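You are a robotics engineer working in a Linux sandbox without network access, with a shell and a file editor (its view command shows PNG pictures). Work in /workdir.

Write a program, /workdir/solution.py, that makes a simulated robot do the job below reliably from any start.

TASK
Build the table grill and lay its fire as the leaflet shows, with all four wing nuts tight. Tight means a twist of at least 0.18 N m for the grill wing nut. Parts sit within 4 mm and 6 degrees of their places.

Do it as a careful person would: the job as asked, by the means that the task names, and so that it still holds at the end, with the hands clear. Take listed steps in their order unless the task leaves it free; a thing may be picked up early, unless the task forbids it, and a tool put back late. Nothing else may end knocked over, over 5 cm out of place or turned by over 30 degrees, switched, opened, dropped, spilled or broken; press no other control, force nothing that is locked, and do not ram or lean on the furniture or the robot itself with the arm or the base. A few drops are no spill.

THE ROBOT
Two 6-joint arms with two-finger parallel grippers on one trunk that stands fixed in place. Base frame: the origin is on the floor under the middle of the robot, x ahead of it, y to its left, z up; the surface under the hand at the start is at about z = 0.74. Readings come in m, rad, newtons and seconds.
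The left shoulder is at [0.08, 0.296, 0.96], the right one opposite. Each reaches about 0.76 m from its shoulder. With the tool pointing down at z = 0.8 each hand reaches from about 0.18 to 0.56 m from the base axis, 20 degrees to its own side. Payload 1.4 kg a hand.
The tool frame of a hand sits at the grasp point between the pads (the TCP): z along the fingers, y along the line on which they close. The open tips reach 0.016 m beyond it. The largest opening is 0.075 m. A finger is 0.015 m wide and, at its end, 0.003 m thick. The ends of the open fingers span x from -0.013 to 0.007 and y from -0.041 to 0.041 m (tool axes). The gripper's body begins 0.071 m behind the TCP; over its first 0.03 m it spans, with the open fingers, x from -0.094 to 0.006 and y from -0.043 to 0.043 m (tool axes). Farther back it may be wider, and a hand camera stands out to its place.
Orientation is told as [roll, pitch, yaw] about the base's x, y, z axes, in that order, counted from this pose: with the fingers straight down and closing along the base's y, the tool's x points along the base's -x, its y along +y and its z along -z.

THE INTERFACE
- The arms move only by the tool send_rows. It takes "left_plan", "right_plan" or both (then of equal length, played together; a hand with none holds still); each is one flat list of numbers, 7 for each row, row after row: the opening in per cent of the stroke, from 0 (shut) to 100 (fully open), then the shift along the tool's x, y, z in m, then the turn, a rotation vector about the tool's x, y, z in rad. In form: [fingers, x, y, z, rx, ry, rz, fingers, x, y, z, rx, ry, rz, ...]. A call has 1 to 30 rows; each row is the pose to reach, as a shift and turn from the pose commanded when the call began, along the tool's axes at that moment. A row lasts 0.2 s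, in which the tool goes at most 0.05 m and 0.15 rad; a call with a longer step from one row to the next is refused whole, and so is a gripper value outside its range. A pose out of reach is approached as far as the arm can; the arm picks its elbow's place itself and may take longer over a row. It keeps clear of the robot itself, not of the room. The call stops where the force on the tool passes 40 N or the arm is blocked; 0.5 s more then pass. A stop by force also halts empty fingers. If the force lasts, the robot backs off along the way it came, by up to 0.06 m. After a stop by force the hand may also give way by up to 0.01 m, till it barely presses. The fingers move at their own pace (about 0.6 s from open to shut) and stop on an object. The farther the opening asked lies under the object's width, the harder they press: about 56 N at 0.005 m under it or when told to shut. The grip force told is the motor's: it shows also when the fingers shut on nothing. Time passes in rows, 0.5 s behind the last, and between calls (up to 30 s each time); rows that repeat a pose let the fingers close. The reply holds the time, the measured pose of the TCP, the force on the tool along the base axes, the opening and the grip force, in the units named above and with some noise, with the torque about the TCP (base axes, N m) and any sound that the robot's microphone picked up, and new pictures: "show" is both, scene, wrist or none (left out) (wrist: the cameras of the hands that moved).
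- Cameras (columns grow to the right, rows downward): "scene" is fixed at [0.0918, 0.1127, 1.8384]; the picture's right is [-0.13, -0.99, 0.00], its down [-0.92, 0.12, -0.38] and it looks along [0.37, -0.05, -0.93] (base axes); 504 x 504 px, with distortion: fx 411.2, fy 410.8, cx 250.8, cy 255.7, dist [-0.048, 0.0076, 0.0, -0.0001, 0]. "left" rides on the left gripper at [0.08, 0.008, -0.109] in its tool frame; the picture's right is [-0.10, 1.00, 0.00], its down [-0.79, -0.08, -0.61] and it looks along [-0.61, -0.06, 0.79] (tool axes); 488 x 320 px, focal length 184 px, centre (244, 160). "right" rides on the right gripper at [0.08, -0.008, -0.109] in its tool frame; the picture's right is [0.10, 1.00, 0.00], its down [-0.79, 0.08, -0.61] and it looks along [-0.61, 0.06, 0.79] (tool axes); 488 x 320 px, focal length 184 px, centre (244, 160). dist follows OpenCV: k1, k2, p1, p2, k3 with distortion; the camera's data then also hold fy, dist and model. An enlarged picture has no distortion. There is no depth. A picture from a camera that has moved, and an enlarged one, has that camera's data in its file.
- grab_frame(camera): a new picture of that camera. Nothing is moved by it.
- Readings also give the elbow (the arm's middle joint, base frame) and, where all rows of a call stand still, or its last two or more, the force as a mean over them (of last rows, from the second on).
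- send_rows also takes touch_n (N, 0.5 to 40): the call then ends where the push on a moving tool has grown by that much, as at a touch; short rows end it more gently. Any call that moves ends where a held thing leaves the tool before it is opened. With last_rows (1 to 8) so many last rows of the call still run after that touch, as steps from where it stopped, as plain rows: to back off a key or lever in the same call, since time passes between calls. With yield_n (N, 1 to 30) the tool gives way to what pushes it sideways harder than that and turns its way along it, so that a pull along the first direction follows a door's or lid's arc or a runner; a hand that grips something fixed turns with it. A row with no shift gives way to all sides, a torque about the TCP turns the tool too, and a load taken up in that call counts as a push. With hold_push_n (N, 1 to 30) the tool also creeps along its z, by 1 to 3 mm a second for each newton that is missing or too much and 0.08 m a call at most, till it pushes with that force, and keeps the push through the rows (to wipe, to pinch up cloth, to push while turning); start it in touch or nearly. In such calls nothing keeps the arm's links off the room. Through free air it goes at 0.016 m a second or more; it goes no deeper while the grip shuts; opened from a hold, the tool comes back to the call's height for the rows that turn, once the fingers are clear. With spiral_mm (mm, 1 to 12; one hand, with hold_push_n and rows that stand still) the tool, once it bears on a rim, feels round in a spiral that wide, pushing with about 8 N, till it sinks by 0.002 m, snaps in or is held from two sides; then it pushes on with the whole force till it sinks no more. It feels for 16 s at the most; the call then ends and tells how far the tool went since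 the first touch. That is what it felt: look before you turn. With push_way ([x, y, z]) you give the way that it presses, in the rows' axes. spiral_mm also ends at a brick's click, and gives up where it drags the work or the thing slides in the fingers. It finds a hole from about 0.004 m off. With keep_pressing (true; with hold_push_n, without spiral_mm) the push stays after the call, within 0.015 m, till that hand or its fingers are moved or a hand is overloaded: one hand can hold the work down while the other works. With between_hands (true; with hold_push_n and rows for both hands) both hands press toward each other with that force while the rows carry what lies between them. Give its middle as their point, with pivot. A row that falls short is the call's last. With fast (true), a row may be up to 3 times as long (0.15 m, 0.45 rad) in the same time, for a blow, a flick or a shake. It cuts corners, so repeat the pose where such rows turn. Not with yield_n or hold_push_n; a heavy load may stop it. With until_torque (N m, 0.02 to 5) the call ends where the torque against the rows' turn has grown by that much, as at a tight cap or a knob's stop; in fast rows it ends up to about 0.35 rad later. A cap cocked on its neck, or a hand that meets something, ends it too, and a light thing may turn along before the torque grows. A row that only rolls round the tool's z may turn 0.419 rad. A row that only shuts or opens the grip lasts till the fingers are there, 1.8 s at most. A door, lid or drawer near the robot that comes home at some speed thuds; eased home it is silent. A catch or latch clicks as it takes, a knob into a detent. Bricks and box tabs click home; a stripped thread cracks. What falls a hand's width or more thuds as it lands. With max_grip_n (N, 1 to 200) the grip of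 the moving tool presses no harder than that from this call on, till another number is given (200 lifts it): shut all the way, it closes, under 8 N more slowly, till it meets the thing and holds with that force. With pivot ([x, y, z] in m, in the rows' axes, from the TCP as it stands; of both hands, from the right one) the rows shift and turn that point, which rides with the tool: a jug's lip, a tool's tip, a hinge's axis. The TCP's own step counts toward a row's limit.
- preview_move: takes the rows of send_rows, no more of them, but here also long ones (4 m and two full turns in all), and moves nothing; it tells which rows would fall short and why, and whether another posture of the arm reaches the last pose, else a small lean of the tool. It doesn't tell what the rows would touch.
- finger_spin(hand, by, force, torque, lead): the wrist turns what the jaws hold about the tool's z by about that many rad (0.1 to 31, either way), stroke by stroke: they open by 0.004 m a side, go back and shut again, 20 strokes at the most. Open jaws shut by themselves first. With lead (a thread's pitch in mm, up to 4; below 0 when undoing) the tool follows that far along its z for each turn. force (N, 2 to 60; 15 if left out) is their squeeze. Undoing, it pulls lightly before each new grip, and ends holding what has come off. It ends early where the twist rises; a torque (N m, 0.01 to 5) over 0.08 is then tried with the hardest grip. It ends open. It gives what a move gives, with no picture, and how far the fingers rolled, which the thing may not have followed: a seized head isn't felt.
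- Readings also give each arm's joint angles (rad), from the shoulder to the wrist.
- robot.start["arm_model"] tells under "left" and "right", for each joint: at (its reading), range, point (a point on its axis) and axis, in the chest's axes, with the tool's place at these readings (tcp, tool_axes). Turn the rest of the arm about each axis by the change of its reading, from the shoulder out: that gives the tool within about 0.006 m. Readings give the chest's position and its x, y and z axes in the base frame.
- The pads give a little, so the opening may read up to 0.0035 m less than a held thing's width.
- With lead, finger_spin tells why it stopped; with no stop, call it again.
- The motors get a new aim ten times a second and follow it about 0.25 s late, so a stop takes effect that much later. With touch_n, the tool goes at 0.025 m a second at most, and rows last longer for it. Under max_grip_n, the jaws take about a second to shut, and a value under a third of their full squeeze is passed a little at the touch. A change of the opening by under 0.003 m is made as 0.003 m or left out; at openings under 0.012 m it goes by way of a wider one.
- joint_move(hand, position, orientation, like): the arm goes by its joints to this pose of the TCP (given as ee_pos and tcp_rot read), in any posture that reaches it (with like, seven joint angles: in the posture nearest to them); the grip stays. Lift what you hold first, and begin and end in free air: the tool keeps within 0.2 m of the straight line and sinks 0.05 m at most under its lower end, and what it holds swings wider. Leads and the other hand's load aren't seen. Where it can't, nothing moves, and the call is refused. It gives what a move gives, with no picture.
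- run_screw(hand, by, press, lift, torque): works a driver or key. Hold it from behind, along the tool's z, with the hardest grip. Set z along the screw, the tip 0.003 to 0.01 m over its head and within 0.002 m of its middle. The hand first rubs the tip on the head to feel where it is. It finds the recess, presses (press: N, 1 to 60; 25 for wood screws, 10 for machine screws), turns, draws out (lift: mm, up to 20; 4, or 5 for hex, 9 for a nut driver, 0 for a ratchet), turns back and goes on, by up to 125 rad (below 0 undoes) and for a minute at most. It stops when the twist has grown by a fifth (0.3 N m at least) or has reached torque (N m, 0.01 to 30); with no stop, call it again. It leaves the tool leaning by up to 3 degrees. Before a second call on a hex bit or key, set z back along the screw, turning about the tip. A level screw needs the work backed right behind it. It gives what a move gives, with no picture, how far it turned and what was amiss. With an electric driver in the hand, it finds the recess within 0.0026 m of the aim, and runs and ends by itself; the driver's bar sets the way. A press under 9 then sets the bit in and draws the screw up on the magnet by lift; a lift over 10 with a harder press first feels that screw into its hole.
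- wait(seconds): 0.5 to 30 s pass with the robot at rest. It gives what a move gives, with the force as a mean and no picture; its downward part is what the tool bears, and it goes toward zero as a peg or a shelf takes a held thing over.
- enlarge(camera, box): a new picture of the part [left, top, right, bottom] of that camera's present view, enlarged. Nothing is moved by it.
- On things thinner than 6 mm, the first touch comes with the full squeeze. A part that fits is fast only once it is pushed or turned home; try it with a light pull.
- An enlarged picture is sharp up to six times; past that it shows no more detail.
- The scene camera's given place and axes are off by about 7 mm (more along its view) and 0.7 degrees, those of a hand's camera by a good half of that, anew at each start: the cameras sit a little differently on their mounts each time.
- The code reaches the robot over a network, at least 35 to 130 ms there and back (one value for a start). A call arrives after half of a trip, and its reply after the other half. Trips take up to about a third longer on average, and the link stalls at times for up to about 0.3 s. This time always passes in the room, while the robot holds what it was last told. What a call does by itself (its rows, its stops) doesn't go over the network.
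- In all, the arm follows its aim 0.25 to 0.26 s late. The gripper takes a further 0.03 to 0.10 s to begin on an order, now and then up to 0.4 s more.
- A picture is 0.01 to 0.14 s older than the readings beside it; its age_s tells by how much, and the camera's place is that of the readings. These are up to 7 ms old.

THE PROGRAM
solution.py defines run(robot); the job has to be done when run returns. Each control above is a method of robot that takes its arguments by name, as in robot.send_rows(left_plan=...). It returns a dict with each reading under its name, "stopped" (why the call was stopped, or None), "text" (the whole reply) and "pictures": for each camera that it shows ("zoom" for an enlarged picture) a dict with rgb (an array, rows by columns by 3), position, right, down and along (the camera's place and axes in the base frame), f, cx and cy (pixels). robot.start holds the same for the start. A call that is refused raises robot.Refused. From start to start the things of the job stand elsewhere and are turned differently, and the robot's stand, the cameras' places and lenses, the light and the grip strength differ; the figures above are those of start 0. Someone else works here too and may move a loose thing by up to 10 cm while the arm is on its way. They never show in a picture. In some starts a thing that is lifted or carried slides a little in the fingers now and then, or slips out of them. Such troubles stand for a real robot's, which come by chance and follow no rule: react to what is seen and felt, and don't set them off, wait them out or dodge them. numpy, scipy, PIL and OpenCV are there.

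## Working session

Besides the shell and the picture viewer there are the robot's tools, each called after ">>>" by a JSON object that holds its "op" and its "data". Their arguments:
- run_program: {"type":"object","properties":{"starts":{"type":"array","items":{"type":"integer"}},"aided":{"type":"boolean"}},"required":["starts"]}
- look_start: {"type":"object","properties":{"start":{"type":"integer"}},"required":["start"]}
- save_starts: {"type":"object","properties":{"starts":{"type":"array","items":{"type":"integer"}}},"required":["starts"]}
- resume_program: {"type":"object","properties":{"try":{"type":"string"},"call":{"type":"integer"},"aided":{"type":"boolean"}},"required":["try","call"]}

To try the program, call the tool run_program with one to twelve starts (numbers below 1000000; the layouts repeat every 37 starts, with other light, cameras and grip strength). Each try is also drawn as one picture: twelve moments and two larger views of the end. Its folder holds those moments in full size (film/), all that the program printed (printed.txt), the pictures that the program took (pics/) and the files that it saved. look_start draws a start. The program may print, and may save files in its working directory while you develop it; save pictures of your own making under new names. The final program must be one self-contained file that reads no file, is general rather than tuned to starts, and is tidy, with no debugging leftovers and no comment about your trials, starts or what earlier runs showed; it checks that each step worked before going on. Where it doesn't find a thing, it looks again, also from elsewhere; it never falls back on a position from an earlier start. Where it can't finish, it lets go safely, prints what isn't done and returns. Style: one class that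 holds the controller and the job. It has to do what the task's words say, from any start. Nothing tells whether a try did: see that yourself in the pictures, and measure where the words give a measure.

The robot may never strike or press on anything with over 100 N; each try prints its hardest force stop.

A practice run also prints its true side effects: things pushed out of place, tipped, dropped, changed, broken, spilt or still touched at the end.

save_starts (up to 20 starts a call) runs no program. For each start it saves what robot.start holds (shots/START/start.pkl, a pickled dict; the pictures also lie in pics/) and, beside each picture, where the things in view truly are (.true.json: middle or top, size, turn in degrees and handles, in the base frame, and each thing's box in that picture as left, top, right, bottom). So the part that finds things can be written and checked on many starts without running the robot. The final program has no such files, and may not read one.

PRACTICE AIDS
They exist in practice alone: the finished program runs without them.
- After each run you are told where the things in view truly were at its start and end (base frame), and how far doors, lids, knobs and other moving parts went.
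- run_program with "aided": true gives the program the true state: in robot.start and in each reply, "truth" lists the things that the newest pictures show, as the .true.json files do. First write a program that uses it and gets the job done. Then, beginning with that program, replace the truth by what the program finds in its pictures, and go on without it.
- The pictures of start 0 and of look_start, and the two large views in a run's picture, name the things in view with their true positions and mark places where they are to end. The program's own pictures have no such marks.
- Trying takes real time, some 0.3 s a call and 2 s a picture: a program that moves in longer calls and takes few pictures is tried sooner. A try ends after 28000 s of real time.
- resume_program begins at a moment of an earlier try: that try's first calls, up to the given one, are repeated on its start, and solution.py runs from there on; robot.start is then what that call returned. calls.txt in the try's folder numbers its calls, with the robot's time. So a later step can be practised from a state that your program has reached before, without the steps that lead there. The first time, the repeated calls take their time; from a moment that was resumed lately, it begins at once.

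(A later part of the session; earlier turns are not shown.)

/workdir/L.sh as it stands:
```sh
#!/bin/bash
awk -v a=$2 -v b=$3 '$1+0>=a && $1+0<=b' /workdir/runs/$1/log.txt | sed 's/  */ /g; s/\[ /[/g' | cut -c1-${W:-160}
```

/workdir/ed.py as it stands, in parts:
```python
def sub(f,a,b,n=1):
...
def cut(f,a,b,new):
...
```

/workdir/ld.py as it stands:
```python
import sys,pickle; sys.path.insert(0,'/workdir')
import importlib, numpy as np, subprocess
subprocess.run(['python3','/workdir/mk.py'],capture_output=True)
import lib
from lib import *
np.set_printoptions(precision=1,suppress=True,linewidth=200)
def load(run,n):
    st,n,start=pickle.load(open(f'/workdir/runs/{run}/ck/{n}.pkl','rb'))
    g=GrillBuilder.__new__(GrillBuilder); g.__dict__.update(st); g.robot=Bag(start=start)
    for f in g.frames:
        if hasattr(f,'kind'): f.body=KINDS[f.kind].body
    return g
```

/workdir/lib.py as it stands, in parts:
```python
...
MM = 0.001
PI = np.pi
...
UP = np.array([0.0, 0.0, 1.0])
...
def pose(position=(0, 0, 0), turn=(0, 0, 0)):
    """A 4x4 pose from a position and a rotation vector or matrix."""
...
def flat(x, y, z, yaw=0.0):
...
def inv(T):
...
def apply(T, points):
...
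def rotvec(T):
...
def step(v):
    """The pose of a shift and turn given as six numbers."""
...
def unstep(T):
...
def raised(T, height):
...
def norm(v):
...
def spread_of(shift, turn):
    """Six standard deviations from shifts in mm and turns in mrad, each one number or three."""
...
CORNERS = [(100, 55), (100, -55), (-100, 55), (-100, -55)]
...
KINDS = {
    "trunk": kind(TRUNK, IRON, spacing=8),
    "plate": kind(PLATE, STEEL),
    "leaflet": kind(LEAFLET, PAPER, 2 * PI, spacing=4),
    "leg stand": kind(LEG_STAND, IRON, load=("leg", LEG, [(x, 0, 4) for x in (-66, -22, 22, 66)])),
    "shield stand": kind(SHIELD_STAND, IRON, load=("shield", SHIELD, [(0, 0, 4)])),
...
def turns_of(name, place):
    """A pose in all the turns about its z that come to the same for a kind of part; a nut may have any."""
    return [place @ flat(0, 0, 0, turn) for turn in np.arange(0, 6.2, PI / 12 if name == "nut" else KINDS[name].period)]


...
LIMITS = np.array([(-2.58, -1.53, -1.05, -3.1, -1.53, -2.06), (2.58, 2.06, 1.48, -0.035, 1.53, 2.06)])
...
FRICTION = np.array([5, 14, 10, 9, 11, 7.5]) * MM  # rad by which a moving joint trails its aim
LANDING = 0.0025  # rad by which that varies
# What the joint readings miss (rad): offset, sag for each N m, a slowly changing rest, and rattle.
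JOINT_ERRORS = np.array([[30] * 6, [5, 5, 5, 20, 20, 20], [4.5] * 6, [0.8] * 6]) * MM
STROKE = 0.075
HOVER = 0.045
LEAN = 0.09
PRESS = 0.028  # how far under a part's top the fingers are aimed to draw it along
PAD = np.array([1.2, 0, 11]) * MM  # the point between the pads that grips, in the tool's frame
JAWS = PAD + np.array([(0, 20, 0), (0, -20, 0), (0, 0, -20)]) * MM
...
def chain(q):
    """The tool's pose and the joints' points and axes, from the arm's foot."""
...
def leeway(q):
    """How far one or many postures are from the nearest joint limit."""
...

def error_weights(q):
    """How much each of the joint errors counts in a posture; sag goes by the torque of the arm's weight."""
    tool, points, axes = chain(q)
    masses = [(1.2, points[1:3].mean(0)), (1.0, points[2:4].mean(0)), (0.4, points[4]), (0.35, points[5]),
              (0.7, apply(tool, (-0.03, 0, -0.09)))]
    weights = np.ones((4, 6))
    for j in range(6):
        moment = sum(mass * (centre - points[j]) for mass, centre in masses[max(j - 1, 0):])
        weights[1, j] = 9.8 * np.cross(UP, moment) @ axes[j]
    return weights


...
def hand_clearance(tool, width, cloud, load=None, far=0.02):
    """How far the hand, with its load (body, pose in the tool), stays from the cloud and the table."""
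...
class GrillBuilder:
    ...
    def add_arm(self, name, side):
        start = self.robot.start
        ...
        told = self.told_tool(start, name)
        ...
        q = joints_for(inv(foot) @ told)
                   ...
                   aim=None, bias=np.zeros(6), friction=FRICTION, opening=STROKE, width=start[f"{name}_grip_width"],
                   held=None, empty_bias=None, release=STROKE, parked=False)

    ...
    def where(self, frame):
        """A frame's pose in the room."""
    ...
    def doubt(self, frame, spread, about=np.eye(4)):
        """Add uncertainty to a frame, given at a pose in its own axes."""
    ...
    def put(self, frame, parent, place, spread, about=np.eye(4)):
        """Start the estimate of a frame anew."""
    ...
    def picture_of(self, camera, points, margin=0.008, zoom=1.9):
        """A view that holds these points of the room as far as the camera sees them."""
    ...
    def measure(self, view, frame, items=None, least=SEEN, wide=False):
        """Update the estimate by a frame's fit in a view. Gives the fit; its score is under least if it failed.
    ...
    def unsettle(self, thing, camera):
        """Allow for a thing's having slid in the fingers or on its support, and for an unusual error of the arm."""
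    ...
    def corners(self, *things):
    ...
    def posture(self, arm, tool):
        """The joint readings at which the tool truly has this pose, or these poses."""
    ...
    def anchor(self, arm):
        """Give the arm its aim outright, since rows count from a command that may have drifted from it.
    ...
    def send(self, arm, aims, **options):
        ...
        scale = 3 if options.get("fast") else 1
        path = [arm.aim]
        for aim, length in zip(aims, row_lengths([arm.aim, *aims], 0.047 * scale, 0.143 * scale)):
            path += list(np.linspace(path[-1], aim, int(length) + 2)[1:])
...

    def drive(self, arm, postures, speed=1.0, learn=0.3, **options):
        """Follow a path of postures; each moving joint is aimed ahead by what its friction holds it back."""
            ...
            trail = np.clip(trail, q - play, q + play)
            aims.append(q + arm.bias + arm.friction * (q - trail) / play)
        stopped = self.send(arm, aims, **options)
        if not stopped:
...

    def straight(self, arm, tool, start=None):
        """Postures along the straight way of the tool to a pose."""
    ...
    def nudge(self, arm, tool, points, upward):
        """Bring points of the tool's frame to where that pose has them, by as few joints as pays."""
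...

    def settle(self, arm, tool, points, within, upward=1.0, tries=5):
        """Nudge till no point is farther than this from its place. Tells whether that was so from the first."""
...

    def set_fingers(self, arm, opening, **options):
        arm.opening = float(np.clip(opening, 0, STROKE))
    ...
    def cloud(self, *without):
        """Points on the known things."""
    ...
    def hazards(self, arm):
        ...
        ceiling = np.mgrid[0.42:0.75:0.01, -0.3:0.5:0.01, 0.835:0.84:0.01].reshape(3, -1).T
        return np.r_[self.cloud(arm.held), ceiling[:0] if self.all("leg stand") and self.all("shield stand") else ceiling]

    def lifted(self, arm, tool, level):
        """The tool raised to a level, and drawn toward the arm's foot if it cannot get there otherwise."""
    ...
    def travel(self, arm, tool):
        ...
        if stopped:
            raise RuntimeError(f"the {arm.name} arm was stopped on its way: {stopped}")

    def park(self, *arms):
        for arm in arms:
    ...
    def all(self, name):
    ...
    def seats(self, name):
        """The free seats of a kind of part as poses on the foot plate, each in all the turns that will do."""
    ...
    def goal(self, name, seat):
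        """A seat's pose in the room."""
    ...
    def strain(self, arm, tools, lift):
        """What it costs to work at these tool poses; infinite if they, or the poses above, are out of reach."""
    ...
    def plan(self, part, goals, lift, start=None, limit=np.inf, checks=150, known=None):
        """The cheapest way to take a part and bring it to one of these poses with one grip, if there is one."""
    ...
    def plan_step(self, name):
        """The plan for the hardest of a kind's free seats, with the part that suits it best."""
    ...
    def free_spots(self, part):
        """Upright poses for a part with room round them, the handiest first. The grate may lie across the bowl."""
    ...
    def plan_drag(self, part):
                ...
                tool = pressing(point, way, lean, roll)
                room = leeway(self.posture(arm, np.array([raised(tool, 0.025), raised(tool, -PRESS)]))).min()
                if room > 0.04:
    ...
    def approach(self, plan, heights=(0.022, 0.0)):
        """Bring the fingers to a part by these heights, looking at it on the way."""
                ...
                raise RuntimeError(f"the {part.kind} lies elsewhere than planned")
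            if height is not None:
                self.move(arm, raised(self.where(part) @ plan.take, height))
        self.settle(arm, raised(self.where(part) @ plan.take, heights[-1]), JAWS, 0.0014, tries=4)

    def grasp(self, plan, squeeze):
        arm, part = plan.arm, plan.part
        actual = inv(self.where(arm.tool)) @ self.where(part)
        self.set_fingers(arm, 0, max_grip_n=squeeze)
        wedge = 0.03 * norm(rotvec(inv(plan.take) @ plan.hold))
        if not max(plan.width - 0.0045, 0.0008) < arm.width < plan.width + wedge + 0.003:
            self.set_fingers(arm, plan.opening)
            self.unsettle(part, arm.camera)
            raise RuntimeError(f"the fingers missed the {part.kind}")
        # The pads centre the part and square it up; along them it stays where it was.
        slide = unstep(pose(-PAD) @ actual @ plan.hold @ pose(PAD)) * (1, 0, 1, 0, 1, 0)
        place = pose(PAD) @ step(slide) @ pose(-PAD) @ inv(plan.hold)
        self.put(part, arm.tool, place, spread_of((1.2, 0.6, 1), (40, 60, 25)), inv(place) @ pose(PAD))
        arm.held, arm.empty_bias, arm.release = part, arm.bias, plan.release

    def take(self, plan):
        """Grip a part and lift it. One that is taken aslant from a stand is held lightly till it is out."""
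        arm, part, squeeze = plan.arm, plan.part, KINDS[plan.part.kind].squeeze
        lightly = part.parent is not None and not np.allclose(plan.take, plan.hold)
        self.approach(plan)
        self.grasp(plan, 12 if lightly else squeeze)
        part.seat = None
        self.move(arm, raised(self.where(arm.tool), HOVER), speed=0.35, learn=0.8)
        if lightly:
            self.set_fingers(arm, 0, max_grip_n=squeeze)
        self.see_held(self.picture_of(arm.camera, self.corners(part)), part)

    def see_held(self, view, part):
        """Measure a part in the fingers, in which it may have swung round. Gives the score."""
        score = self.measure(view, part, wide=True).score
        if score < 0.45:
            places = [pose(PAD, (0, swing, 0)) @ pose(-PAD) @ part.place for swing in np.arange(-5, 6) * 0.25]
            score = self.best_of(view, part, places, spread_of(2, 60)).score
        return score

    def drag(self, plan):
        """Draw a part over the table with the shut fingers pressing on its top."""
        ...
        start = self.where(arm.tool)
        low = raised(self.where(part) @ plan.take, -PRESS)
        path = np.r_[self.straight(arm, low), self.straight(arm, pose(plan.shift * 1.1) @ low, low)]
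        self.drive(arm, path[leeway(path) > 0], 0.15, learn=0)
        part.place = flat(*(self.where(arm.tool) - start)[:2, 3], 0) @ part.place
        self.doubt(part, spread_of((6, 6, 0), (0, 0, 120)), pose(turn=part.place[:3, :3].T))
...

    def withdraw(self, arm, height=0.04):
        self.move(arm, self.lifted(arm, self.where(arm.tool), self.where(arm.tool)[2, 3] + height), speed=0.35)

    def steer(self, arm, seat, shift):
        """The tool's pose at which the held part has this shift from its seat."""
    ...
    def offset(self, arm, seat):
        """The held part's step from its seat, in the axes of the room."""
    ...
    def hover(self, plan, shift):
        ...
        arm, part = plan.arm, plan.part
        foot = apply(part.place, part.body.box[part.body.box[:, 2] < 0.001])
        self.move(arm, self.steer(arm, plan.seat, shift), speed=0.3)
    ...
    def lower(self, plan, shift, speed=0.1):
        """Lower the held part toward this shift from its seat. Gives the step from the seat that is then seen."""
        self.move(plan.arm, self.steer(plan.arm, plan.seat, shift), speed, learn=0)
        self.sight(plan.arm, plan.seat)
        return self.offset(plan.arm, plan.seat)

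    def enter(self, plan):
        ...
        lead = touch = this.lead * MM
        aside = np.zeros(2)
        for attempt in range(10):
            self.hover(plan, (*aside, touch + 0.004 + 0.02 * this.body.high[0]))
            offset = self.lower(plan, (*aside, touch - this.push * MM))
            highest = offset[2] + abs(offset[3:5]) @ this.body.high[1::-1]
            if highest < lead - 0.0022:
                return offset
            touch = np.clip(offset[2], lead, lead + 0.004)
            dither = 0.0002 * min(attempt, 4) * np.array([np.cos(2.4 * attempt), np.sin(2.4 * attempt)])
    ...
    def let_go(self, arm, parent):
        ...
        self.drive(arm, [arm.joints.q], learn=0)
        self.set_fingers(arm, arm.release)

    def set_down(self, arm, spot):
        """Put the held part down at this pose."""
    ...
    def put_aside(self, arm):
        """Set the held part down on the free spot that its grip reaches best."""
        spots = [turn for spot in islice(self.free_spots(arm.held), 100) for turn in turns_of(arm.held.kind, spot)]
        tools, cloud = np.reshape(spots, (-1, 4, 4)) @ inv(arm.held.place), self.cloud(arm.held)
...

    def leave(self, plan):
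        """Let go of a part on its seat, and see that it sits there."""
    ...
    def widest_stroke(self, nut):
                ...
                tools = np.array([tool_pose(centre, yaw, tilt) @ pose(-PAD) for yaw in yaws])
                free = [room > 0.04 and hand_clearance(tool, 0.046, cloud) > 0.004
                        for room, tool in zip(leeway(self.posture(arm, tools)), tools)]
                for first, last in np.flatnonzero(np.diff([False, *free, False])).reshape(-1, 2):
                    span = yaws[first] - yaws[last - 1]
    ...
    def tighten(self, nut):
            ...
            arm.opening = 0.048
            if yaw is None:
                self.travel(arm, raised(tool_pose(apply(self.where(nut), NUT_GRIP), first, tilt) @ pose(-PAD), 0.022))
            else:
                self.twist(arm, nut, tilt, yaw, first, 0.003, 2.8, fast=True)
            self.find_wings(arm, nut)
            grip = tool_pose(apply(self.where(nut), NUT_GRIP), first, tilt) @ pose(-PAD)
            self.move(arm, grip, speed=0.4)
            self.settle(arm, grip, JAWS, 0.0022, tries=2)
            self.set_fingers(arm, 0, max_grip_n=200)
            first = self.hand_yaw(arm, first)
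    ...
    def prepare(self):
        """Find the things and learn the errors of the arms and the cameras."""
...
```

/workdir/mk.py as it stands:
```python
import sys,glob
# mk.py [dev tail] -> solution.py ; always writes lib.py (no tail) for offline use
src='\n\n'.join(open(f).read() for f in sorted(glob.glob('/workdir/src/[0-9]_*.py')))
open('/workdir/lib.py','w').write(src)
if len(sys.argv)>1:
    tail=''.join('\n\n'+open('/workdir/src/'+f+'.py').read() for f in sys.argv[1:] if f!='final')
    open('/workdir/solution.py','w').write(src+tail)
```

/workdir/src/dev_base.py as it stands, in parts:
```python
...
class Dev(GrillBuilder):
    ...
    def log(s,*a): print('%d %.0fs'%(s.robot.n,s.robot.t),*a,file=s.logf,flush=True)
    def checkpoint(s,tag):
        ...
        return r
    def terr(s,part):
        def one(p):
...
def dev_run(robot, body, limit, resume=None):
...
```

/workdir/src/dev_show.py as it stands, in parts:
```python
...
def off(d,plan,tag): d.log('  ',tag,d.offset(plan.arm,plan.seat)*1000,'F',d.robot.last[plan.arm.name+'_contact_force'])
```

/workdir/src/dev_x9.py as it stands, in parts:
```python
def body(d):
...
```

```bash
cd /workdir; python3 - <<'E'
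from ed import *
sub('4_arm.py','LANDING = 0.0025','STIFFNESS = np.array([80, 80, 80, 10, 10, 10])  # N m for each rad\nLANDING = 0.0025')
sub('4_arm.py','''STIFFNESS = np.array([80, 80, 80, 10, 10, 10])  # N m for each rad
LANDING = 0.0025  # rad by which that varies
''','''LANDING = 0.0025  # rad by which that varies
STIFFNESS = np.array([80, 80, 80, 10, 10, 10])  # N m for each rad
''')
sub('4_arm.py',"PRESS = 0.028  # how far under a part's top the fingers are aimed to draw it along","PRESS = 12  # N on a part's top to draw it along")
sub('4_arm.py','def error_weights(q):','''def bearing(q, force):
    """By how much the joints are aimed beyond a posture for the fingers to exert a force."""
    tool, points, axes = chain(q)
    return np.cross(axes, apply(tool, PAD) - points) @ force / STIFFNESS


def error_weights(q):''')
sub('5_job.py','''        path = [arm.aim]
''','''        path, aims = [arm.aim], np.clip(aims, LIMITS[0] + 0.01, LIMITS[1] - 0.01)
''')
sub('5_job.py','speed=1.0, learn=0.3, **options):','speed=1.0, learn=0.3, force=(0, 0, 0), **options):')
sub('5_job.py','arm.friction * (q - trail) / play)\n','arm.friction * (q - trail) / play + bearing(q, force))\n')
cut('5_job.py','    def settle(','    def set_fingers','''    def miss(self, arm, tool, points=JAWS, upward=1.0):
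        """How far points of the tool's frame are at most from where that pose has them."""
        return norm((apply(tool, points) - apply(self.where(arm.tool), points)) * (1, 1, upward)).max()

    def settle(self, arm, tool, points, within, upward=1.0, tries=5):
        """Nudge till no point is farther than this from its place. Tells whether that was so from the first."""
        for done in range(tries):
            miss = self.miss(arm, tool, points, upward)
            if miss < within:
                return done == 0
            if done == 1 and miss > 0.003:
                self.anchor(arm)
            self.nudge(arm, tool, points, upward)
        return False

''')
sub('5_job.py','''arm was stopped on its way: {stopped}")
''','''arm was stopped on its way: {stopped}")
        self.anchor(arm)
''')
sub('5_job.py','''        return np.r_[self.cloud(arm.held), ceiling[:0] if self.all("leg stand") and self.all("shield stand") else ceiling]
''','''        found = self.all("leg stand") and self.all("shield stand")
        return self.cloud(arm.held) if found else np.r_[self.cloud(arm.held), ceiling]
''')
sub('5_job.py','held=None, empty_bias=None, release=STROKE, parked=False)','held=None, plan=None, empty_bias=None, parked=False)')
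sub('2_parts.py','''    return [place @ flat(0, 0, 0, turn) for turn in np.arange(0, 6.2, PI / 12 if name == "nut" else KINDS[name].period)]
''','''    period = PI / 12 if name == "nut" else KINDS[name].period
    return [place @ flat(0, 0, 0, turn) for turn in np.arange(0, 6.2, period)]
''')
cut('8_work.py','            if height is not None:\n','    def see_held','''            if height is not None:
                tool = raised(self.where(part) @ plan.take, height)
                self.move(arm, tool)
            if height:
                self.settle(arm, tool, JAWS, 0.003, 0.3)

    def close_in(self, arm, tool, within):
        """Bring the open fingers, which are round a part, exactly to their pose."""
        self.settle(arm, tool, JAWS, within, tries=3)
        self.settle(arm, tool, JAWS, 0.003, tries=3)
        if self.miss(arm, tool) > 0.004:
            raise RuntimeError(f"the {arm.name} hand does not get into place")

    def grasp(self, plan, squeeze):
        arm, part = plan.arm, plan.part
        self.close_in(arm, self.where(part) @ plan.take, 0.0014)
        actual = inv(self.where(arm.tool)) @ self.where(part)
        self.set_fingers(arm, 0, max_grip_n=squeeze)
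        wedge = 0.03 * norm(rotvec(inv(plan.take) @ plan.hold))
        if not max(plan.width - 0.0045, 0.0008) < arm.width < plan.width + wedge + 0.003:
            self.unsettle(part, arm.camera)
            raise RuntimeError(f"the fingers missed the {part.kind}")
        # The pads centre the part and square it up; along them it stays where it was.
        slide = unstep(pose(-PAD) @ actual @ plan.hold @ pose(PAD)) * (1, 0, 1, 0, 1, 0)
        place = pose(PAD) @ step(slide) @ pose(-PAD) @ inv(plan.hold)
        self.put(part, arm.tool, place, spread_of((1.2, 0.6, 1), (40, 60, 25)), inv(place) @ pose(PAD))
        arm.held, arm.plan, arm.empty_bias = part, plan, arm.bias

    def draw_out(self, arm, across):
        """Draw the held part out of its stand by short steps; where it sticks, it is rocked and pulled harder."""
        start, height, stuck = self.where(arm.tool), 0, 0
        for _ in range(30):
            force = UP * min(1.5 + 0.7 * stuck, 10) + across * (1.5 + 2.5 * np.sin(0.7 * stuck))
            self.move(arm, raised(start, height + 0.009), 0.3, learn=0, force=force)
            before, height = height, (self.where(arm.tool) - start)[2, 3]
            if height > 0.024:
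                return
            stuck += height < before + 0.003
        raise RuntimeError(f"the {arm.held.kind} sticks in its stand")

    def take(self, plan):
        """Grip a part and lift it. One that is taken aslant from a stand is held lightly till it is out."""
        arm, part, squeeze = plan.arm, plan.part, KINDS[plan.part.kind].squeeze
        stood = part.parent not in (None, self.plate)
        across = self.where(part)[:3, 1] * np.sign((plan.take - plan.hold)[1, 2].round(3))
        lightly = stood and across.any()
        self.approach(plan)
        self.grasp(plan, 8 if lightly else squeeze)
        part.seat = None
        if stood:
            self.draw_out(arm, across)
        if lightly:
            self.set_fingers(arm, 0, max_grip_n=squeeze)
        self.withdraw(arm, 0.02 if stood else HOVER, learn=0.8)
        self.see_held(self.picture_of(arm.camera, self.corners(part)), part)

''')
sub('8_work.py','''        low = raised(self.where(part) @ plan.take, -PRESS)
        path = np.r_[self.straight(arm, low), self.straight(arm, pose(plan.shift * 1.1) @ low, low)]
        self.drive(arm, path[leeway(path) > 0], 0.15, learn=0)
''','''        tool, way = raised(self.where(part) @ plan.take, -0.003), plan.shift / norm(plan.shift)
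        for share in (0, 0.4, 1):
            self.move(arm, tool, 0.15, learn=0, force=-UP * PRESS * share)
        for share in (0.25, 0.45, 0.65):
            if (pose(plan.shift) @ tool - self.where(arm.tool))[:3, 3] @ way > 0.008:
                self.move(arm, pose(plan.shift) @ tool, 0.15, learn=0, force=(way * share - UP) * PRESS)
        self.drive(arm, [arm.joints.q], learn=0)
''')
cut('8_work.py','    def withdraw(','    def steer','''    def withdraw(self, arm, height=0.04, learn=0.3):
        tool = self.where(arm.tool)
        self.move(arm, self.lifted(arm, tool, tool[2, 3] + height), 0.35, learn=learn)

''')
sub('7_plan.py','raised(tool, -PRESS)','tool')
sub('8_work.py','''        self.move(plan.arm, self.steer(plan.arm, plan.seat, shift), speed, learn=0)
''','''        self.move(plan.arm, self.steer(plan.arm, plan.seat, shift), speed, learn=0)
        swing = plan.part.body.high[:2].max() * np.array([60, 350, 60])  # a long part gives way where it lands
        self.doubt(plan.part, spread_of((0.2, 0, 0.2), swing), inv(plan.part.place) @ pose(PAD))
''')
sub('8_work.py','''            highest = offset[2] + abs(offset[3:5]) @ this.body.high[1::-1]
            if highest < lead - 0.0022:
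                return offset
''','''            off = apply(inv(self.goal(plan.part.kind, plan.seat)) @ self.where(plan.part), foot) - foot
            lined_up = abs(off[:, :2]).max() < this.play * MM
            if off[:, 2].max() < lead - 0.0022 or lined_up and off[:, 2].min() < lead - 0.003:
                return offset
''')
sub('8_work.py','''        aside = np.zeros(2)
''','''        aside, foot = np.zeros(2), this.body.box[:4]
''')
sub('8_work.py','part.body.box[part.body.box[:, 2] < 0.001]','part.body.box[:4]')
sub('8_work.py','self.set_fingers(arm, arm.release)','self.set_fingers(arm, arm.plan.release)')
cut('8_work.py','        spots = [turn for spot in islice(self.free_spots(arm.held)','    def leave','''        part, cloud = arm.held, self.cloud(arm.held)
        spots = [turn for spot in islice(self.free_spots(part), 100) for turn in turns_of(part.kind, spot)]
        for part.place in (part.place, inv(arm.plan.hold)):
            tools = np.reshape(spots, (-1, 4, 4)) @ inv(part.place)
            costs = self.strain(arm, tools, 0.025)
            for i in np.argsort(costs)[:300]:
                if costs[i] < np.inf and hand_clearance(tools[i], arm.plan.release, cloud) > 0.001:
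                    return self.set_down(arm, spots[i])
        raise RuntimeError(f"there is no room to set the {part.kind} down")

''')
sub('8_work.py','''                free = [room > 0.04 and hand_clearance(tool, 0.046, cloud) > 0.004
                        for room, tool in zip(leeway(self.posture(arm, tools)), tools)]
''','''                reached = (leeway(self.posture(arm, tools)) > 0.04) & (leeway(self.posture(arm, raised(tools, 0.02))) > 0)
                free = [fits and hand_clearance(tool, 0.046, cloud) > 0.004 for fits, tool in zip(reached, tools)]
''')
sub('8_work.py','@ pose(-PAD), 0.022))','@ pose(-PAD), 0.02))')
sub('8_work.py','''            self.move(arm, grip, speed=0.4)
            self.settle(arm, grip, JAWS, 0.0022, tries=2)
''','''            if yaw is None:
                self.settle(arm, raised(grip, 0.02), JAWS, 0.003, 0.3)
            self.move(arm, grip, speed=0.4)
            self.close_in(arm, grip, 0.0024 if nut.turned else 0.0014)
''')
sub('dev_base.py','    def terr(s,part):','''    def anchor(s,arm):
        had=arm.aim is not None; T=s.where(arm.tool); n=s.robot.n; super().anchor(arm); m=(s.where(arm.tool)-T)[:3,3]*1000
        if n==s.robot.n: s.log('  ANCHOR refused')
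        elif had and norm(m)>2: s.log('  anchor moved',m)
    def move(s,arm,tool,*a,**k):
        r=super().move(arm,tool,*a,**k)
        if 'force' in k: s.log('  forced',np.array(k['force']),'z %.1f'%(s.where(arm.tool)[2,3]*1000),'off',(s.where(arm.tool)-tool)[:3,3]*1000,'F',s.reply[arm.name+'_contact_force'],'w %.1f'%(arm.width*1000))
        return r
    def terr(s,part):''')
E
python3 mk.py; python3 -c "
from lib import *
print(KINDS['pan'].body.box)"; ONLY=shield python3 t27.py 0 1 2 3 4 5 6 7 8 9 10 11 12 13 14 15 16 17 18 19 20 21 22 23 24 | sed 's/pan.*rac//' | tr '\n' ';'
```

```text
[[-0.075 -0.04   0.   ]
 [-0.075  0.04   0.   ]
 [ 0.075 -0.04   0.   ]
 [ 0.075  0.04   0.   ]
 [-0.075 -0.04   0.016]
 [-0.075  0.04   0.016]
 [ 0.075 -0.04   0.016]
 [ 0.075  0.04   0.016]]
0:  shi 4L2 0s;1:  shi 1 0s;2:  shi 3L1 0s;3:  shi 3L1 0s;4:  shi 1 0s;5:  shi 0 0s;6:  shi 7L3 0s;7:  shi 3L1 0s;8:  shi 10L3 0s;9:  shi 1 0s;10:  shi 7L2 0s;11:  shi 1 0s;12:  shi 2L1 0s;13:  shi 3L1 0s;14:  shi 0 0s;15:  shi 3L1 0s;16:  shi 4L1 0s;17:  shi 6L3 0s;18:  shi 1 0s;19:  shi 1 0s;20:  shi 1 0s;21:  shi 3L1 0s;22:  shi 1 0s;23:  shi 2L1 0s;24:  shi 3 0s;
```

```bash
cd /workdir; cat > src/dev_x9.py <<'E'
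def body(d):
    d.prepare()
    b=d.all('bowl')[0]; b.parent=d.plate
    for leg,c in zip(d.all('leg'),CORNERS): leg.seat=pose(np.array((*c,6))*MM); leg.keep=(leg.parent,leg.place); leg.parent=d.plate; leg.place=leg.seat.copy()
    b.place=pose((0,0,.026)); seat=d.seats('bowl')[0][0]; b.seat=seat; b.place=seat.copy()
    keep=[(leg,*leg.keep) for leg in d.all('leg')]
    for leg,pa,pl in keep: leg.parent,leg.place=pa,pl
    plan=d.plan_step('shield'); d.checkpoint('before')
    d.take(plan)
    part=plan.part; d.log('bottom',d.corners(part)[:4,2]*1000,'w',plan.arm.width*1000,d.terr(part))
    view = d.picture_of(d.scene, d.corners(part,*d.all('shield stand')), zoom=4.5); d.measure(view,part,least=.45)
def run(robot): dev_run(robot,body,900)
E
python3 mk.py dev_base dev_show dev_x9
```

```text
(no output)
```

>>> {"op": "run_program", "data": {"starts": [6,7,8,0], "aided": true}}

```text
start 6: the program ran to its end; ended at 170 s after 107 calls; force stops 0; side effects: tb leg3 is still touched; picture: runs/043_start6/film.png
truly, at the start (base frame, m): grill foot plate middle [0.509, 0.073, 0.752], turned -89.0 degrees; ash pan middle [0.483, 0.395, 0.748], turned -172.0 degrees; grill leg middle [0.635, 0.231, 0.789], turned -90.0 degrees; grill leg middle [0.635, 0.187, 0.789], turned -90.0 degrees; grill leg middle [0.635, 0.143, 0.789], turned -90.0 degrees; grill leg middle [0.635, 0.099, 0.789], turned -90.0 degrees; fire bowl middle [0.714, 0.438, 0.762], turned 20.0 degrees; grill handle middle [0.413, 0.226, 0.747], turned -89.0 degrees; grill handle middle [0.374, 0.04, 0.747], turned 0.0 degrees; charcoal grate middle [0.596, -0.209, 0.747], turned 86.0 degrees; charcoal log middle [0.361, -0.347, 0.754], turned -94.0 degrees; charcoal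 log middle [0.669, -0.333, 0.754], turned 112.0 degrees; charcoal log middle [0.339, -0.252, 0.754], turned -31.0 degrees; wood-wool firelighter middle [0.521, -0.364, 0.755], turned -179.0 degrees; wood-wool firelighter middle [0.327, -0.016, 0.755], turned 34.0 degrees; cooking rack middle [0.458, -0.202, 0.759], turned -97.0 degrees
truly, at the end (base frame, m): grill foot plate middle [0.509, 0.073, 0.752], turned -89.0 degrees; ash pan middle [0.483, 0.395, 0.748], turned -172.0 degrees; grill leg middle [0.635, 0.231, 0.789], turned -90.0 degrees; grill leg middle [0.635, 0.187, 0.789], turned -90.0 degrees; grill leg middle [0.635, 0.143, 0.789], turned -90.0 degrees; grill leg middle [0.636, 0.097, 0.789], turned -89.0 degrees; fire bowl middle [0.714, 0.438, 0.762], turned 20.0 degrees; grill handle middle [0.413, 0.226, 0.747], turned -89.0 degrees; grill handle middle [0.374, 0.04, 0.747], turned 0.0 degrees; charcoal grate middle [0.596, -0.209, 0.747], turned 86.0 degrees; charcoal log middle [0.361, -0.347, 0.754], turned -94.0 degrees; charcoal log middle [0.669, -0.333, 0.754], turned 112.0 degrees; charcoal log middle [0.339, -0.252, 0.754], turned -31.0 degrees; wood-wool firelighter middle [0.521, -0.364, 0.755], turned -179.0 degrees; wood-wool firelighter middle [0.327, -0.016, 0.755], turned 34.0 degrees; cooking rack middle [0.458, -0.202, 0.759], turned -97.0 degrees
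 raise RuntimeError(f"the {arm.name} hand does not get into place")
RuntimeError: the left hand does not get into place

start 7: the program ran to its end; ended at 119 s after 91 calls; force stops 0; side effects: tb shield is still touched; picture: runs/043_start7/film.png
truly, at the start (base frame, m): grill foot plate middle [0.443, -0.034, 0.752], turned 110.0 degrees; ash pan middle [0.334, 0.33, 0.748], turned -90.0 degrees; grill leg middle [0.585, 0.131, 0.789], turned -90.0 degrees; grill leg middle [0.585, 0.087, 0.789], turned -90.0 degrees; grill leg middle [0.585, 0.043, 0.789], turned -90.0 degrees; grill leg middle [0.585, -0.001, 0.789], turned -90.0 degrees; fire bowl middle [0.604, 0.38, 0.762], turned -125.0 degrees; grill handle middle [0.275, 0.048, 0.747], turned -6.0 degrees; grill handle middle [0.287, -0.147, 0.747], turned 173.0 degrees; charcoal grate middle [0.693, -0.326, 0.747], turned -180.0 degrees; charcoal log middle [0.35, -0.309, 0.754], turned -179.0 degrees; charcoal log middle [0.556, -0.443, 0.754], turned 23.0 degrees; charcoal log middle [0.331, -0.456, 0.754], turned 97.0 degrees; wood-wool firelighter middle [0.365, -0.51, 0.755], turned 72.0 degrees; wood-wool firelighter middle [0.531, -0.373, 0.755], turned 95.0 degrees; cooking rack middle [0.441, -0.269, 0.759], turned -86.0 degrees
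truly, at the end (base frame, m): grill foot plate middle [0.443, -0.034, 0.752], turned 110.0 degrees; ash pan middle [0.334, 0.33, 0.748], turned -90.0 degrees; grill leg middle [0.585, 0.131, 0.789], turned -90.0 degrees; grill leg middle [0.585, 0.087, 0.789], turned -90.0 degrees; grill leg middle [0.585, 0.043, 0.789], turned -90.0 degrees; grill leg middle [0.585, -0.001, 0.789], turned -90.0 degrees; fire bowl middle [0.604, 0.38, 0.762], turned -125.0 degrees; grill handle middle [0.275, 0.048, 0.747], turned -6.0 degrees; grill handle middle [0.287, -0.147, 0.747], turned 173.0 degrees; charcoal grate middle [0.693, -0.326, 0.747], turned -180.0 degrees; charcoal log middle [0.35, -0.309, 0.754], turned -179.0 degrees; charcoal log middle [0.556, -0.443, 0.754], turned 23.0 degrees; charcoal log middle [0.331, -0.456, 0.754], turned 97.0 degrees; wood-wool firelighter middle [0.365, -0.51, 0.755], turned 72.0 degrees; wood-wool firelighter middle [0.531, -0.373, 0.755], turned 95.0 degrees; cooking rack middle [0.441, -0.269, 0.759], turned -86.0 degrees

start 8: the program ran to its end; ended at 130 s after 89 calls; force stops 0; side effects: none; picture: runs/043_start8/film.png
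truly, at the start (base frame, m): grill foot plate middle [0.491, 0.065, 0.752], turned -98.0 degrees; ash pan middle [0.378, 0.516, 0.748], turned -111.0 degrees; grill leg middle [0.635, 0.181, 0.789], turned -90.0 degrees; grill leg middle [0.635, 0.137, 0.789], turned -90.0 degrees; grill leg middle [0.635, 0.093, 0.789], turned -90.0 degrees; grill leg middle [0.635, 0.049, 0.789], turned -90.0 degrees; fire bowl middle [0.547, 0.343, 0.762], turned -94.0 degrees; grill handle middle [0.326, -0.107, 0.747], turned 9.0 degrees; grill handle middle [0.464, -0.118, 0.747], turned 94.0 degrees; charcoal grate middle [0.657, -0.25, 0.747], turned -117.0 degrees; charcoal log middle [0.335, -0.415, 0.754], turned 76.0 degrees; charcoal log middle [0.578, -0.393, 0.754], turned -43.0 degrees; charcoal log middle [0.411, -0.411, 0.754], turned -172.0 degrees; wood-wool firelighter middle [0.321, -0.31, 0.755], turned 145.0 degrees; wood-wool firelighter middle [0.496, -0.368, 0.755], turned 125.0 degrees; cooking rack middle [0.418, -0.252, 0.759], turned 92.0 degrees
truly, at the end (base frame, m): grill foot plate middle [0.491, 0.065, 0.752], turned -98.0 degrees; ash pan middle [0.378, 0.516, 0.748], turned -111.0 degrees; grill leg middle [0.635, 0.181, 0.789], turned -90.0 degrees; grill leg middle [0.635, 0.137, 0.789], turned -90.0 degrees; grill leg middle [0.635, 0.093, 0.789], turned -90.0 degrees; grill leg middle [0.635, 0.049, 0.789], turned -90.0 degrees; fire bowl middle [0.547, 0.343, 0.762], turned -94.0 degrees; grill handle middle [0.326, -0.107, 0.747], turned 9.0 degrees; grill handle middle [0.464, -0.118, 0.747], turned 94.0 degrees; charcoal grate middle [0.657, -0.25, 0.747], turned -117.0 degrees; charcoal log middle [0.335, -0.415, 0.754],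 turned 76.0 degrees; charcoal log middle [0.578, -0.393, 0.754], turned -43.0 degrees; charcoal log middle [0.411, -0.411, 0.754], turned -172.0 degrees; wood-wool firelighter middle [0.496, -0.368, 0.755], turned 125.0 degrees; cooking rack middle [0.418, -0.252, 0.759], turned 92.0 degrees; wind shield middle [0.671, -0.048, 0.755], turned -93.0 degrees
  raise RuntimeError(f"the {part.kind} slipped out of the fingers")
RuntimeError: the shield slipped out of the fingers

start 0: the program ran to its end; ended at 115 s after 94 calls; force stops 0; side effects: tb shield is still touched; picture: runs/043_start0/film.png
truly, at the start (base frame, m): grill foot plate middle [0.464, 0.054, 0.752], turned 90.0 degrees; ash pan middle [0.373, 0.306, 0.748], turned -151.0 degrees; grill leg middle [0.585, 0.231, 0.789], turned -90.0 degrees; grill leg middle [0.585, 0.187, 0.789], turned -90.0 degrees; grill leg middle [0.585, 0.143, 0.789], turned -90.0 degrees; grill leg middle [0.585, 0.099, 0.789], turned -90.0 degrees; fire bowl middle [0.59, 0.388, 0.762], turned 98.0 degrees; grill handle middle [0.304, -0.079, 0.747], turned 16.0 degrees; grill handle middle [0.262, 0.161, 0.747], turned 0.0 degrees; charcoal grate middle [0.587, -0.216, 0.747], turned -79.0 degrees; charcoal log middle [0.278, -0.306, 0.754], turned -96.0 degrees; charcoal log middle [0.357, -0.362, 0.754], turned 96.0 degrees; charcoal log middle [0.436, -0.35, 0.754], turned 157.0 degrees; wood-wool firelighter middle [0.292, -0.183, 0.755], turned 140.0 degrees; wood-wool firelighter middle [0.3, -0.243, 0.755], turned -170.0 degrees; cooking rack middle [0.423, -0.176, 0.759], turned -103.0 degrees
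truly, at the end (base frame, m): grill foot plate middle [0.464, 0.054, 0.752], turned 90.0 degrees; ash pan middle [0.373, 0.306, 0.748], turned -151.0 degrees; grill leg middle [0.585, 0.231, 0.789], turned -90.0 degrees; grill leg middle [0.585, 0.187, 0.789], turned -90.0 degrees; grill leg middle [0.585, 0.143, 0.789], turned -90.0 degrees; grill leg middle [0.585, 0.099, 0.789], turned -90.0 degrees; fire bowl middle [0.59, 0.388, 0.762], turned 98.0 degrees; grill handle middle [0.304, -0.079, 0.747], turned 16.0 degrees; grill handle middle [0.262, 0.161, 0.747], turned 0.0 degrees; charcoal grate middle [0.587, -0.216, 0.747], turned -79.0 degrees; charcoal log middle [0.278, -0.306, 0.754], turned -96.0 degrees; charcoal log middle [0.357, -0.362, 0.754], turned 96.0 degrees; charcoal log middle [0.436, -0.35, 0.754], turned 157.0 degrees; wood-wool firelighter middle [0.292, -0.183, 0.755], turned 140.0 degrees; wood-wool firelighter middle [0.3, -0.243, 0.755], turned -170.0 degrees; cooking rack middle [0.423, -0.176, 0.759], turned -103.0 degrees
```

```bash
cd /workdir; for s in 6 7 8 0; do echo == $s; grep -E "anchor|ANCHOR" runs/043_start$s/log.txt; sed -n '/before/,$p' runs/043_start$s/log.txt | grep -v -E "see (nudge|shield stand)" | sed 's/  */ /g; s/\[ /[/g' | cut -c1-140 | head -40; done
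```

```text
== 6
23 37s   anchor moved [ 2.  -1.4 -0. ]
88 146s == CHECKPOINT before real 123 cpu 21
88 146s PLAN shield 17 left cost 7.6 seat [0. 52.] pad [-25. 0. 62.] tilt -23 yaws 90 90 23 23 lean 0.36 from [626.9 -10.5]
93 159s see shield 17 0.84 178 [0.2 -0. -0.1 0.4 2.1 -0.1] m0.3
96 161s see shield 17 0.82 195 [0.1 -0. -0. -0.1 0.9 -0.6] m0.3
99 162s see shield 17 0.85 194 [0.1 0.2 -0.1 0.7 0.6 0.3] m0.5
107 170s Traceback (most recent call last):
 File "solution.py", line 2172, in dev_run
 try: body(d)
 ~~~~^^^
 File "solution.py", line 2191, in body
 d.take(plan)
 ~~~~~~^^^^^^
 File "solution.py", line 2124, in take
 show(s,plan); super().take(plan); s.log(' held',unstep(pose(-PAD)@plan.part.place@plan.hold@pose(PAD))*1000,'w%.1f'%(plan.arm.width*1000))
 ~~~~~~~~~~~~^^^^^^
 File "solution.py", line 1638, in take
 self.grasp(plan, 8 if lightly else squeeze)
 ~~~~~~~~~~^^^^^^^^^^^^^^^^^^^^^^^^^^^^^^^^^
 File "solution.py", line 1606, in grasp
 self.close_in(arm, self.where(part) @ plan.take, 0.0014)
 ~~~~~~~~~~~~~^^^^^^^^^^^^^^^^^^^^^^^^^^^^^^^^^^^^^^^^^^^
 File "solution.py", line 1602, in close_in
 raise RuntimeError(f"the {arm.name} hand does not get into place")
RuntimeError: the left hand does not get into place

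107 170s == CHECKPOINT end real 138 cpu 21
== 7
74 100s == CHECKPOINT before real 98 cpu 20
74 100s PLAN shield 17 right cost 4.5 seat [0. 52.] pad [-25. 0. 62.] tilt -30 yaws -90 -70 23 23 lean -0.09 from [583.4 -110.3]
77 106s see shield 17 0.76 143 [0.1 0.2 -0.2 2.6 -1.6 -0.1] m0.1
79 107s see shield 17 0.78 154 [-0.3 0.3 0. 1.3 -7.3 -1. ] m0.5
81 109s see shield 17 0.75 150 [-0.2 -0. -0.2 -0.5 1.2 -0.5] m0.2
84 113s forced [1.5 0. 1.5] z 815.3 off [1.3 -1.3 -7.4] F [-1.6, 0.5, -5.3] w 3.5
85 114s forced [3.1 0. 2.2] z 820.8 off [2.2 -1.3 -3.4] F [-4.2, -0.7, -3.6] w 3.5
86 116s forced [3.1 0. 2.2] z 828.6 off [1.8 -1.4 -1.3] F [5.2, 1.8, -4.2] w 3.5
87 117s forced [3.1 0. 2.2] z 848.8 off [11.1 0.5 11.3] F [0.0, 0.1, -3.2] w 2.9
90 119s see shield 17 0.73 97 [-0.7 -0.2 -0.1 -2.3 7.5 -4.9] m0.3
90 119s held [0. 0. 0.3 -0.5 -5.8 5.3] w2.3
90 119s bottom [793.7 794.3 790.7 791.2] w 2.3 
91 119s see shield 17 0.83 51 [-0.2 0.2 -0.1 -1.1 4.7 0.5] m0.3
91 119s == CHECKPOINT end real 115 cpu 21
== 8
49 73s   anchor moved [1.7 1.2 0.2]
72 108s == CHECKPOINT before real 102 cpu 20
72 108s PLAN shield 17 right cost 10.5 seat [-0. -52.] pad [48. 0. 62.] tilt 38 yaws 90 82 23 23 lean 0.27 from [627.8 -51.6]
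76 113s see shield 17 0.83 132 [0.1 0.2 0.1 4.5 -0.4 -0.5] m0.5
78 115s see shield 17 0.79 136 [0.1 0.3 0.2 3.6 0.2 0.6] m0.8
80 116s see shield 17 0.72 154 [0.1 -0. 0. 0.2 -0.2 1.6] m0.5
85 123s forced [1.5 -0. 1.5] z 815.8 off [1.1 -1.1 -7.7] F [-6.1, -1.0, -5.6] w 7.2
86 124s forced [3.1 -0. 2.2] z 818.4 off [1.5 -0.6 -6.4] F [-2.1, -0.5, -4.6] w 7.0
87 126s forced [4. -0. 2.9] z 825.3 off [0.5 -0.3 -2.1] F [-8.4, -3.2, -3.2] w 6.3
88 128s forced [4. -0. 2.9] z 831.6 off [2.1 -0.4 -2.7] F [2.1, 1.4, -3.8] w 6.7
89 130s FORGET shield 17 [669.6 -46.7 788.6]
89 130s Traceback (most recent call last):
 File "solution.py", line 2172, in dev_run
 try: body(d)
 ~~~~^^^
 File "solution.py", line 2191, in body
 d.take(plan)
 ~~~~~~^^^^^^
 File "solution.py", line 2124, in take
 show(s,plan); super().take(plan); s.log(' held',unstep(pose(-PAD)@plan.part.place@plan.hold@pose(PAD))*1000,'w%.1f'%(plan.arm.width*1000))
 ~~~~~~~~~~~~^^^^^^
 File "solution.py", line 1641, in take
 self.draw_out(arm, across)
 ~~~~~~~~~~~~~^^^^^^^^^^^^^
 File "solution.py", line 1624, in draw_out
 self.move(arm, raised(start, height + 0.009), 0.3, learn=0, force=force)
 ~~~~~~~~~^^^^^^^^^^^^^^^^^^^^^^^^^^^^^^^^^^^^^^^^^^^^^^^^^^^^^^^^^^^^^^^
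 File "solution.py", line 2110, in move
 r=super().move(arm,tool,*a,**k)
 File "solution.py", line 1104, in move
 return self.drive(arm, postures, speed, **options)
 ~~~~~~~~~~^^^^^^^^^^^^^^^^^^^^^^^^^^^^^^^^^
 File "solution.py", line 1084, in drive
 stopped = self.send(arm, aims, **options)
 File "solution.py", line 2102, in send
 r=super().send(arm,aims,**k)
 File "solution.py", line 1067, in send
 reply = self.call("send_rows", **{f"{arm.name}_plan": np.ravel(rows).tolist()}, **options)
 File "solution.py", line 1032, in call
 raise RuntimeError(f"the {part.kind} slipped out of the fingers")
RuntimeError: the shield slipped out of the fingers
== 0
71 94s == CHECKPOINT before real 96 cpu 20
71 94s PLAN shield 17 left cost 3.3 seat [0. 52.] pad [0. 0. 62.] tilt -22 yaws 91 91 23 23 lean 0.09 from [584. -4.8]
75 101s see shield 17 0.78 152 [0.1 0.2 -0.6 1.9 -0.6 1. ] m0.5
79 103s see shield 17 0.78 168 [0. -0.1 -0.2 2.3 -0. 1.2] m0.7
82 105s see shield 17 0.74 185 [0. -0.1 -0.2 1.4 0.4 0.8] m0.6
87 110s forced [1.5 0. 1.5] z 820.5 off [3.2 1.5 -2.2] F [-1.1, -0.1, -5.1] w 3.6
88 111s forced [1.5 0. 1.5] z 827.5 off [2.7 -0.2 -2. ] F [-1.7, 0.2, -3.9] w 3.4
89 113s forced [1.5 0. 1.5] z 845.1 off [8.8 -1.8 8.5] F [-0.7, 0.7, -2.7] w 2.9
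93 115s see shield 17 0.82 136 [-1.9 0.3 -0.3 9.7 20.8 -4.8] m0.8
93 115s held [-0.1 0.2 -1.6 6.7 -58.9 7.9] w2.3
93 115s bottom [792.2 792.6 789.6 790. ] w 2.3 
94 115s see shield 17 0.74 140 [3.4 0.3 -0.3 24. -8.5 -9.6] m3.1
94 115s == CHECKPOINT end real 113 cpu 20
```

```bash
cd /workdir; ./L.sh 043_start6 89 107 | grep nudge; ls runs/043_start6/o | tail -3; ls runs/043_start6/film | tail -4; python3 mont.py v/b.jpg 3 0.6 runs/043_start6/o/0099.jpg $(ls runs/043_start6/film/* | tail -2); cat > t33.py <<'E'
from ld import *
g=load('043_start6',107); arm=g.arms[0]; T=g.where(arm.tool)
for leg in g.all('leg'):
    print(apply(inv(T)@g.where(leg),[(0,0,.09),(0,0,.062)])*1000, hand_clearance(T,arm.width,apply(g.where(leg),leg.body.cloud))*1000)
print(np.degrees(arm.joints.q))
E
python3 t33.py
```

```text
100 164s see nudge [1.5 0.5 3.3] -> [5.4 0. 5.3] [3.9 -0.7 8.4 -32. -9.7 -0.7]
102 165s see nudge [6.2 -1.1 5.2] -> [3.9 -1.5 5.5] [0. -9.6 19.7 -9.8 -7.3 -0.2]
103 166s see nudge [3.9 -1.5 5.5] -> [3.5 0.4 4.8] [2.5 -5.5 12.6 -5.8 0.5 1.8]
104 167s see nudge [3.5 0.4 4.8] -> [5.1 -1.3 6. ] [-0.5 -4.9 16.7 -32.2 -4.2 -1.6]
106 169s see nudge [5.1 -1.2 5.7] -> [1.6 -0.9 5.8] [-0.1 -15.3 30. -12.2 -5. 3.3]
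107 170s see nudge [1.6 -0.9 5.8] -> [4.3 -1.8 6.4] [-0.5 -4.8 19.9 -39. 2. 6.6]
0093.jpg
0096.jpg
0099.jpg
08_121s.png
09_139s.png
10_161s.png
11_170s.png
[[-62.2 -18.8 -38.9]
 [-74.   -8.1 -15.9]] 7.589319187287832
[[-102.   -25.5  -56.3]
 [-113.9  -14.9  -33.3]] 9.841603421511458
[[-141.9  -32.3  -73.7]
 [-153.7  -21.6  -50.7]] 20.0
[[-181.7  -39.   -91.1]
 [-193.6  -28.4  -68.1]] 20.0
[-19.2  65.1 -34.1 -62.9 -13.7 113.6]
```

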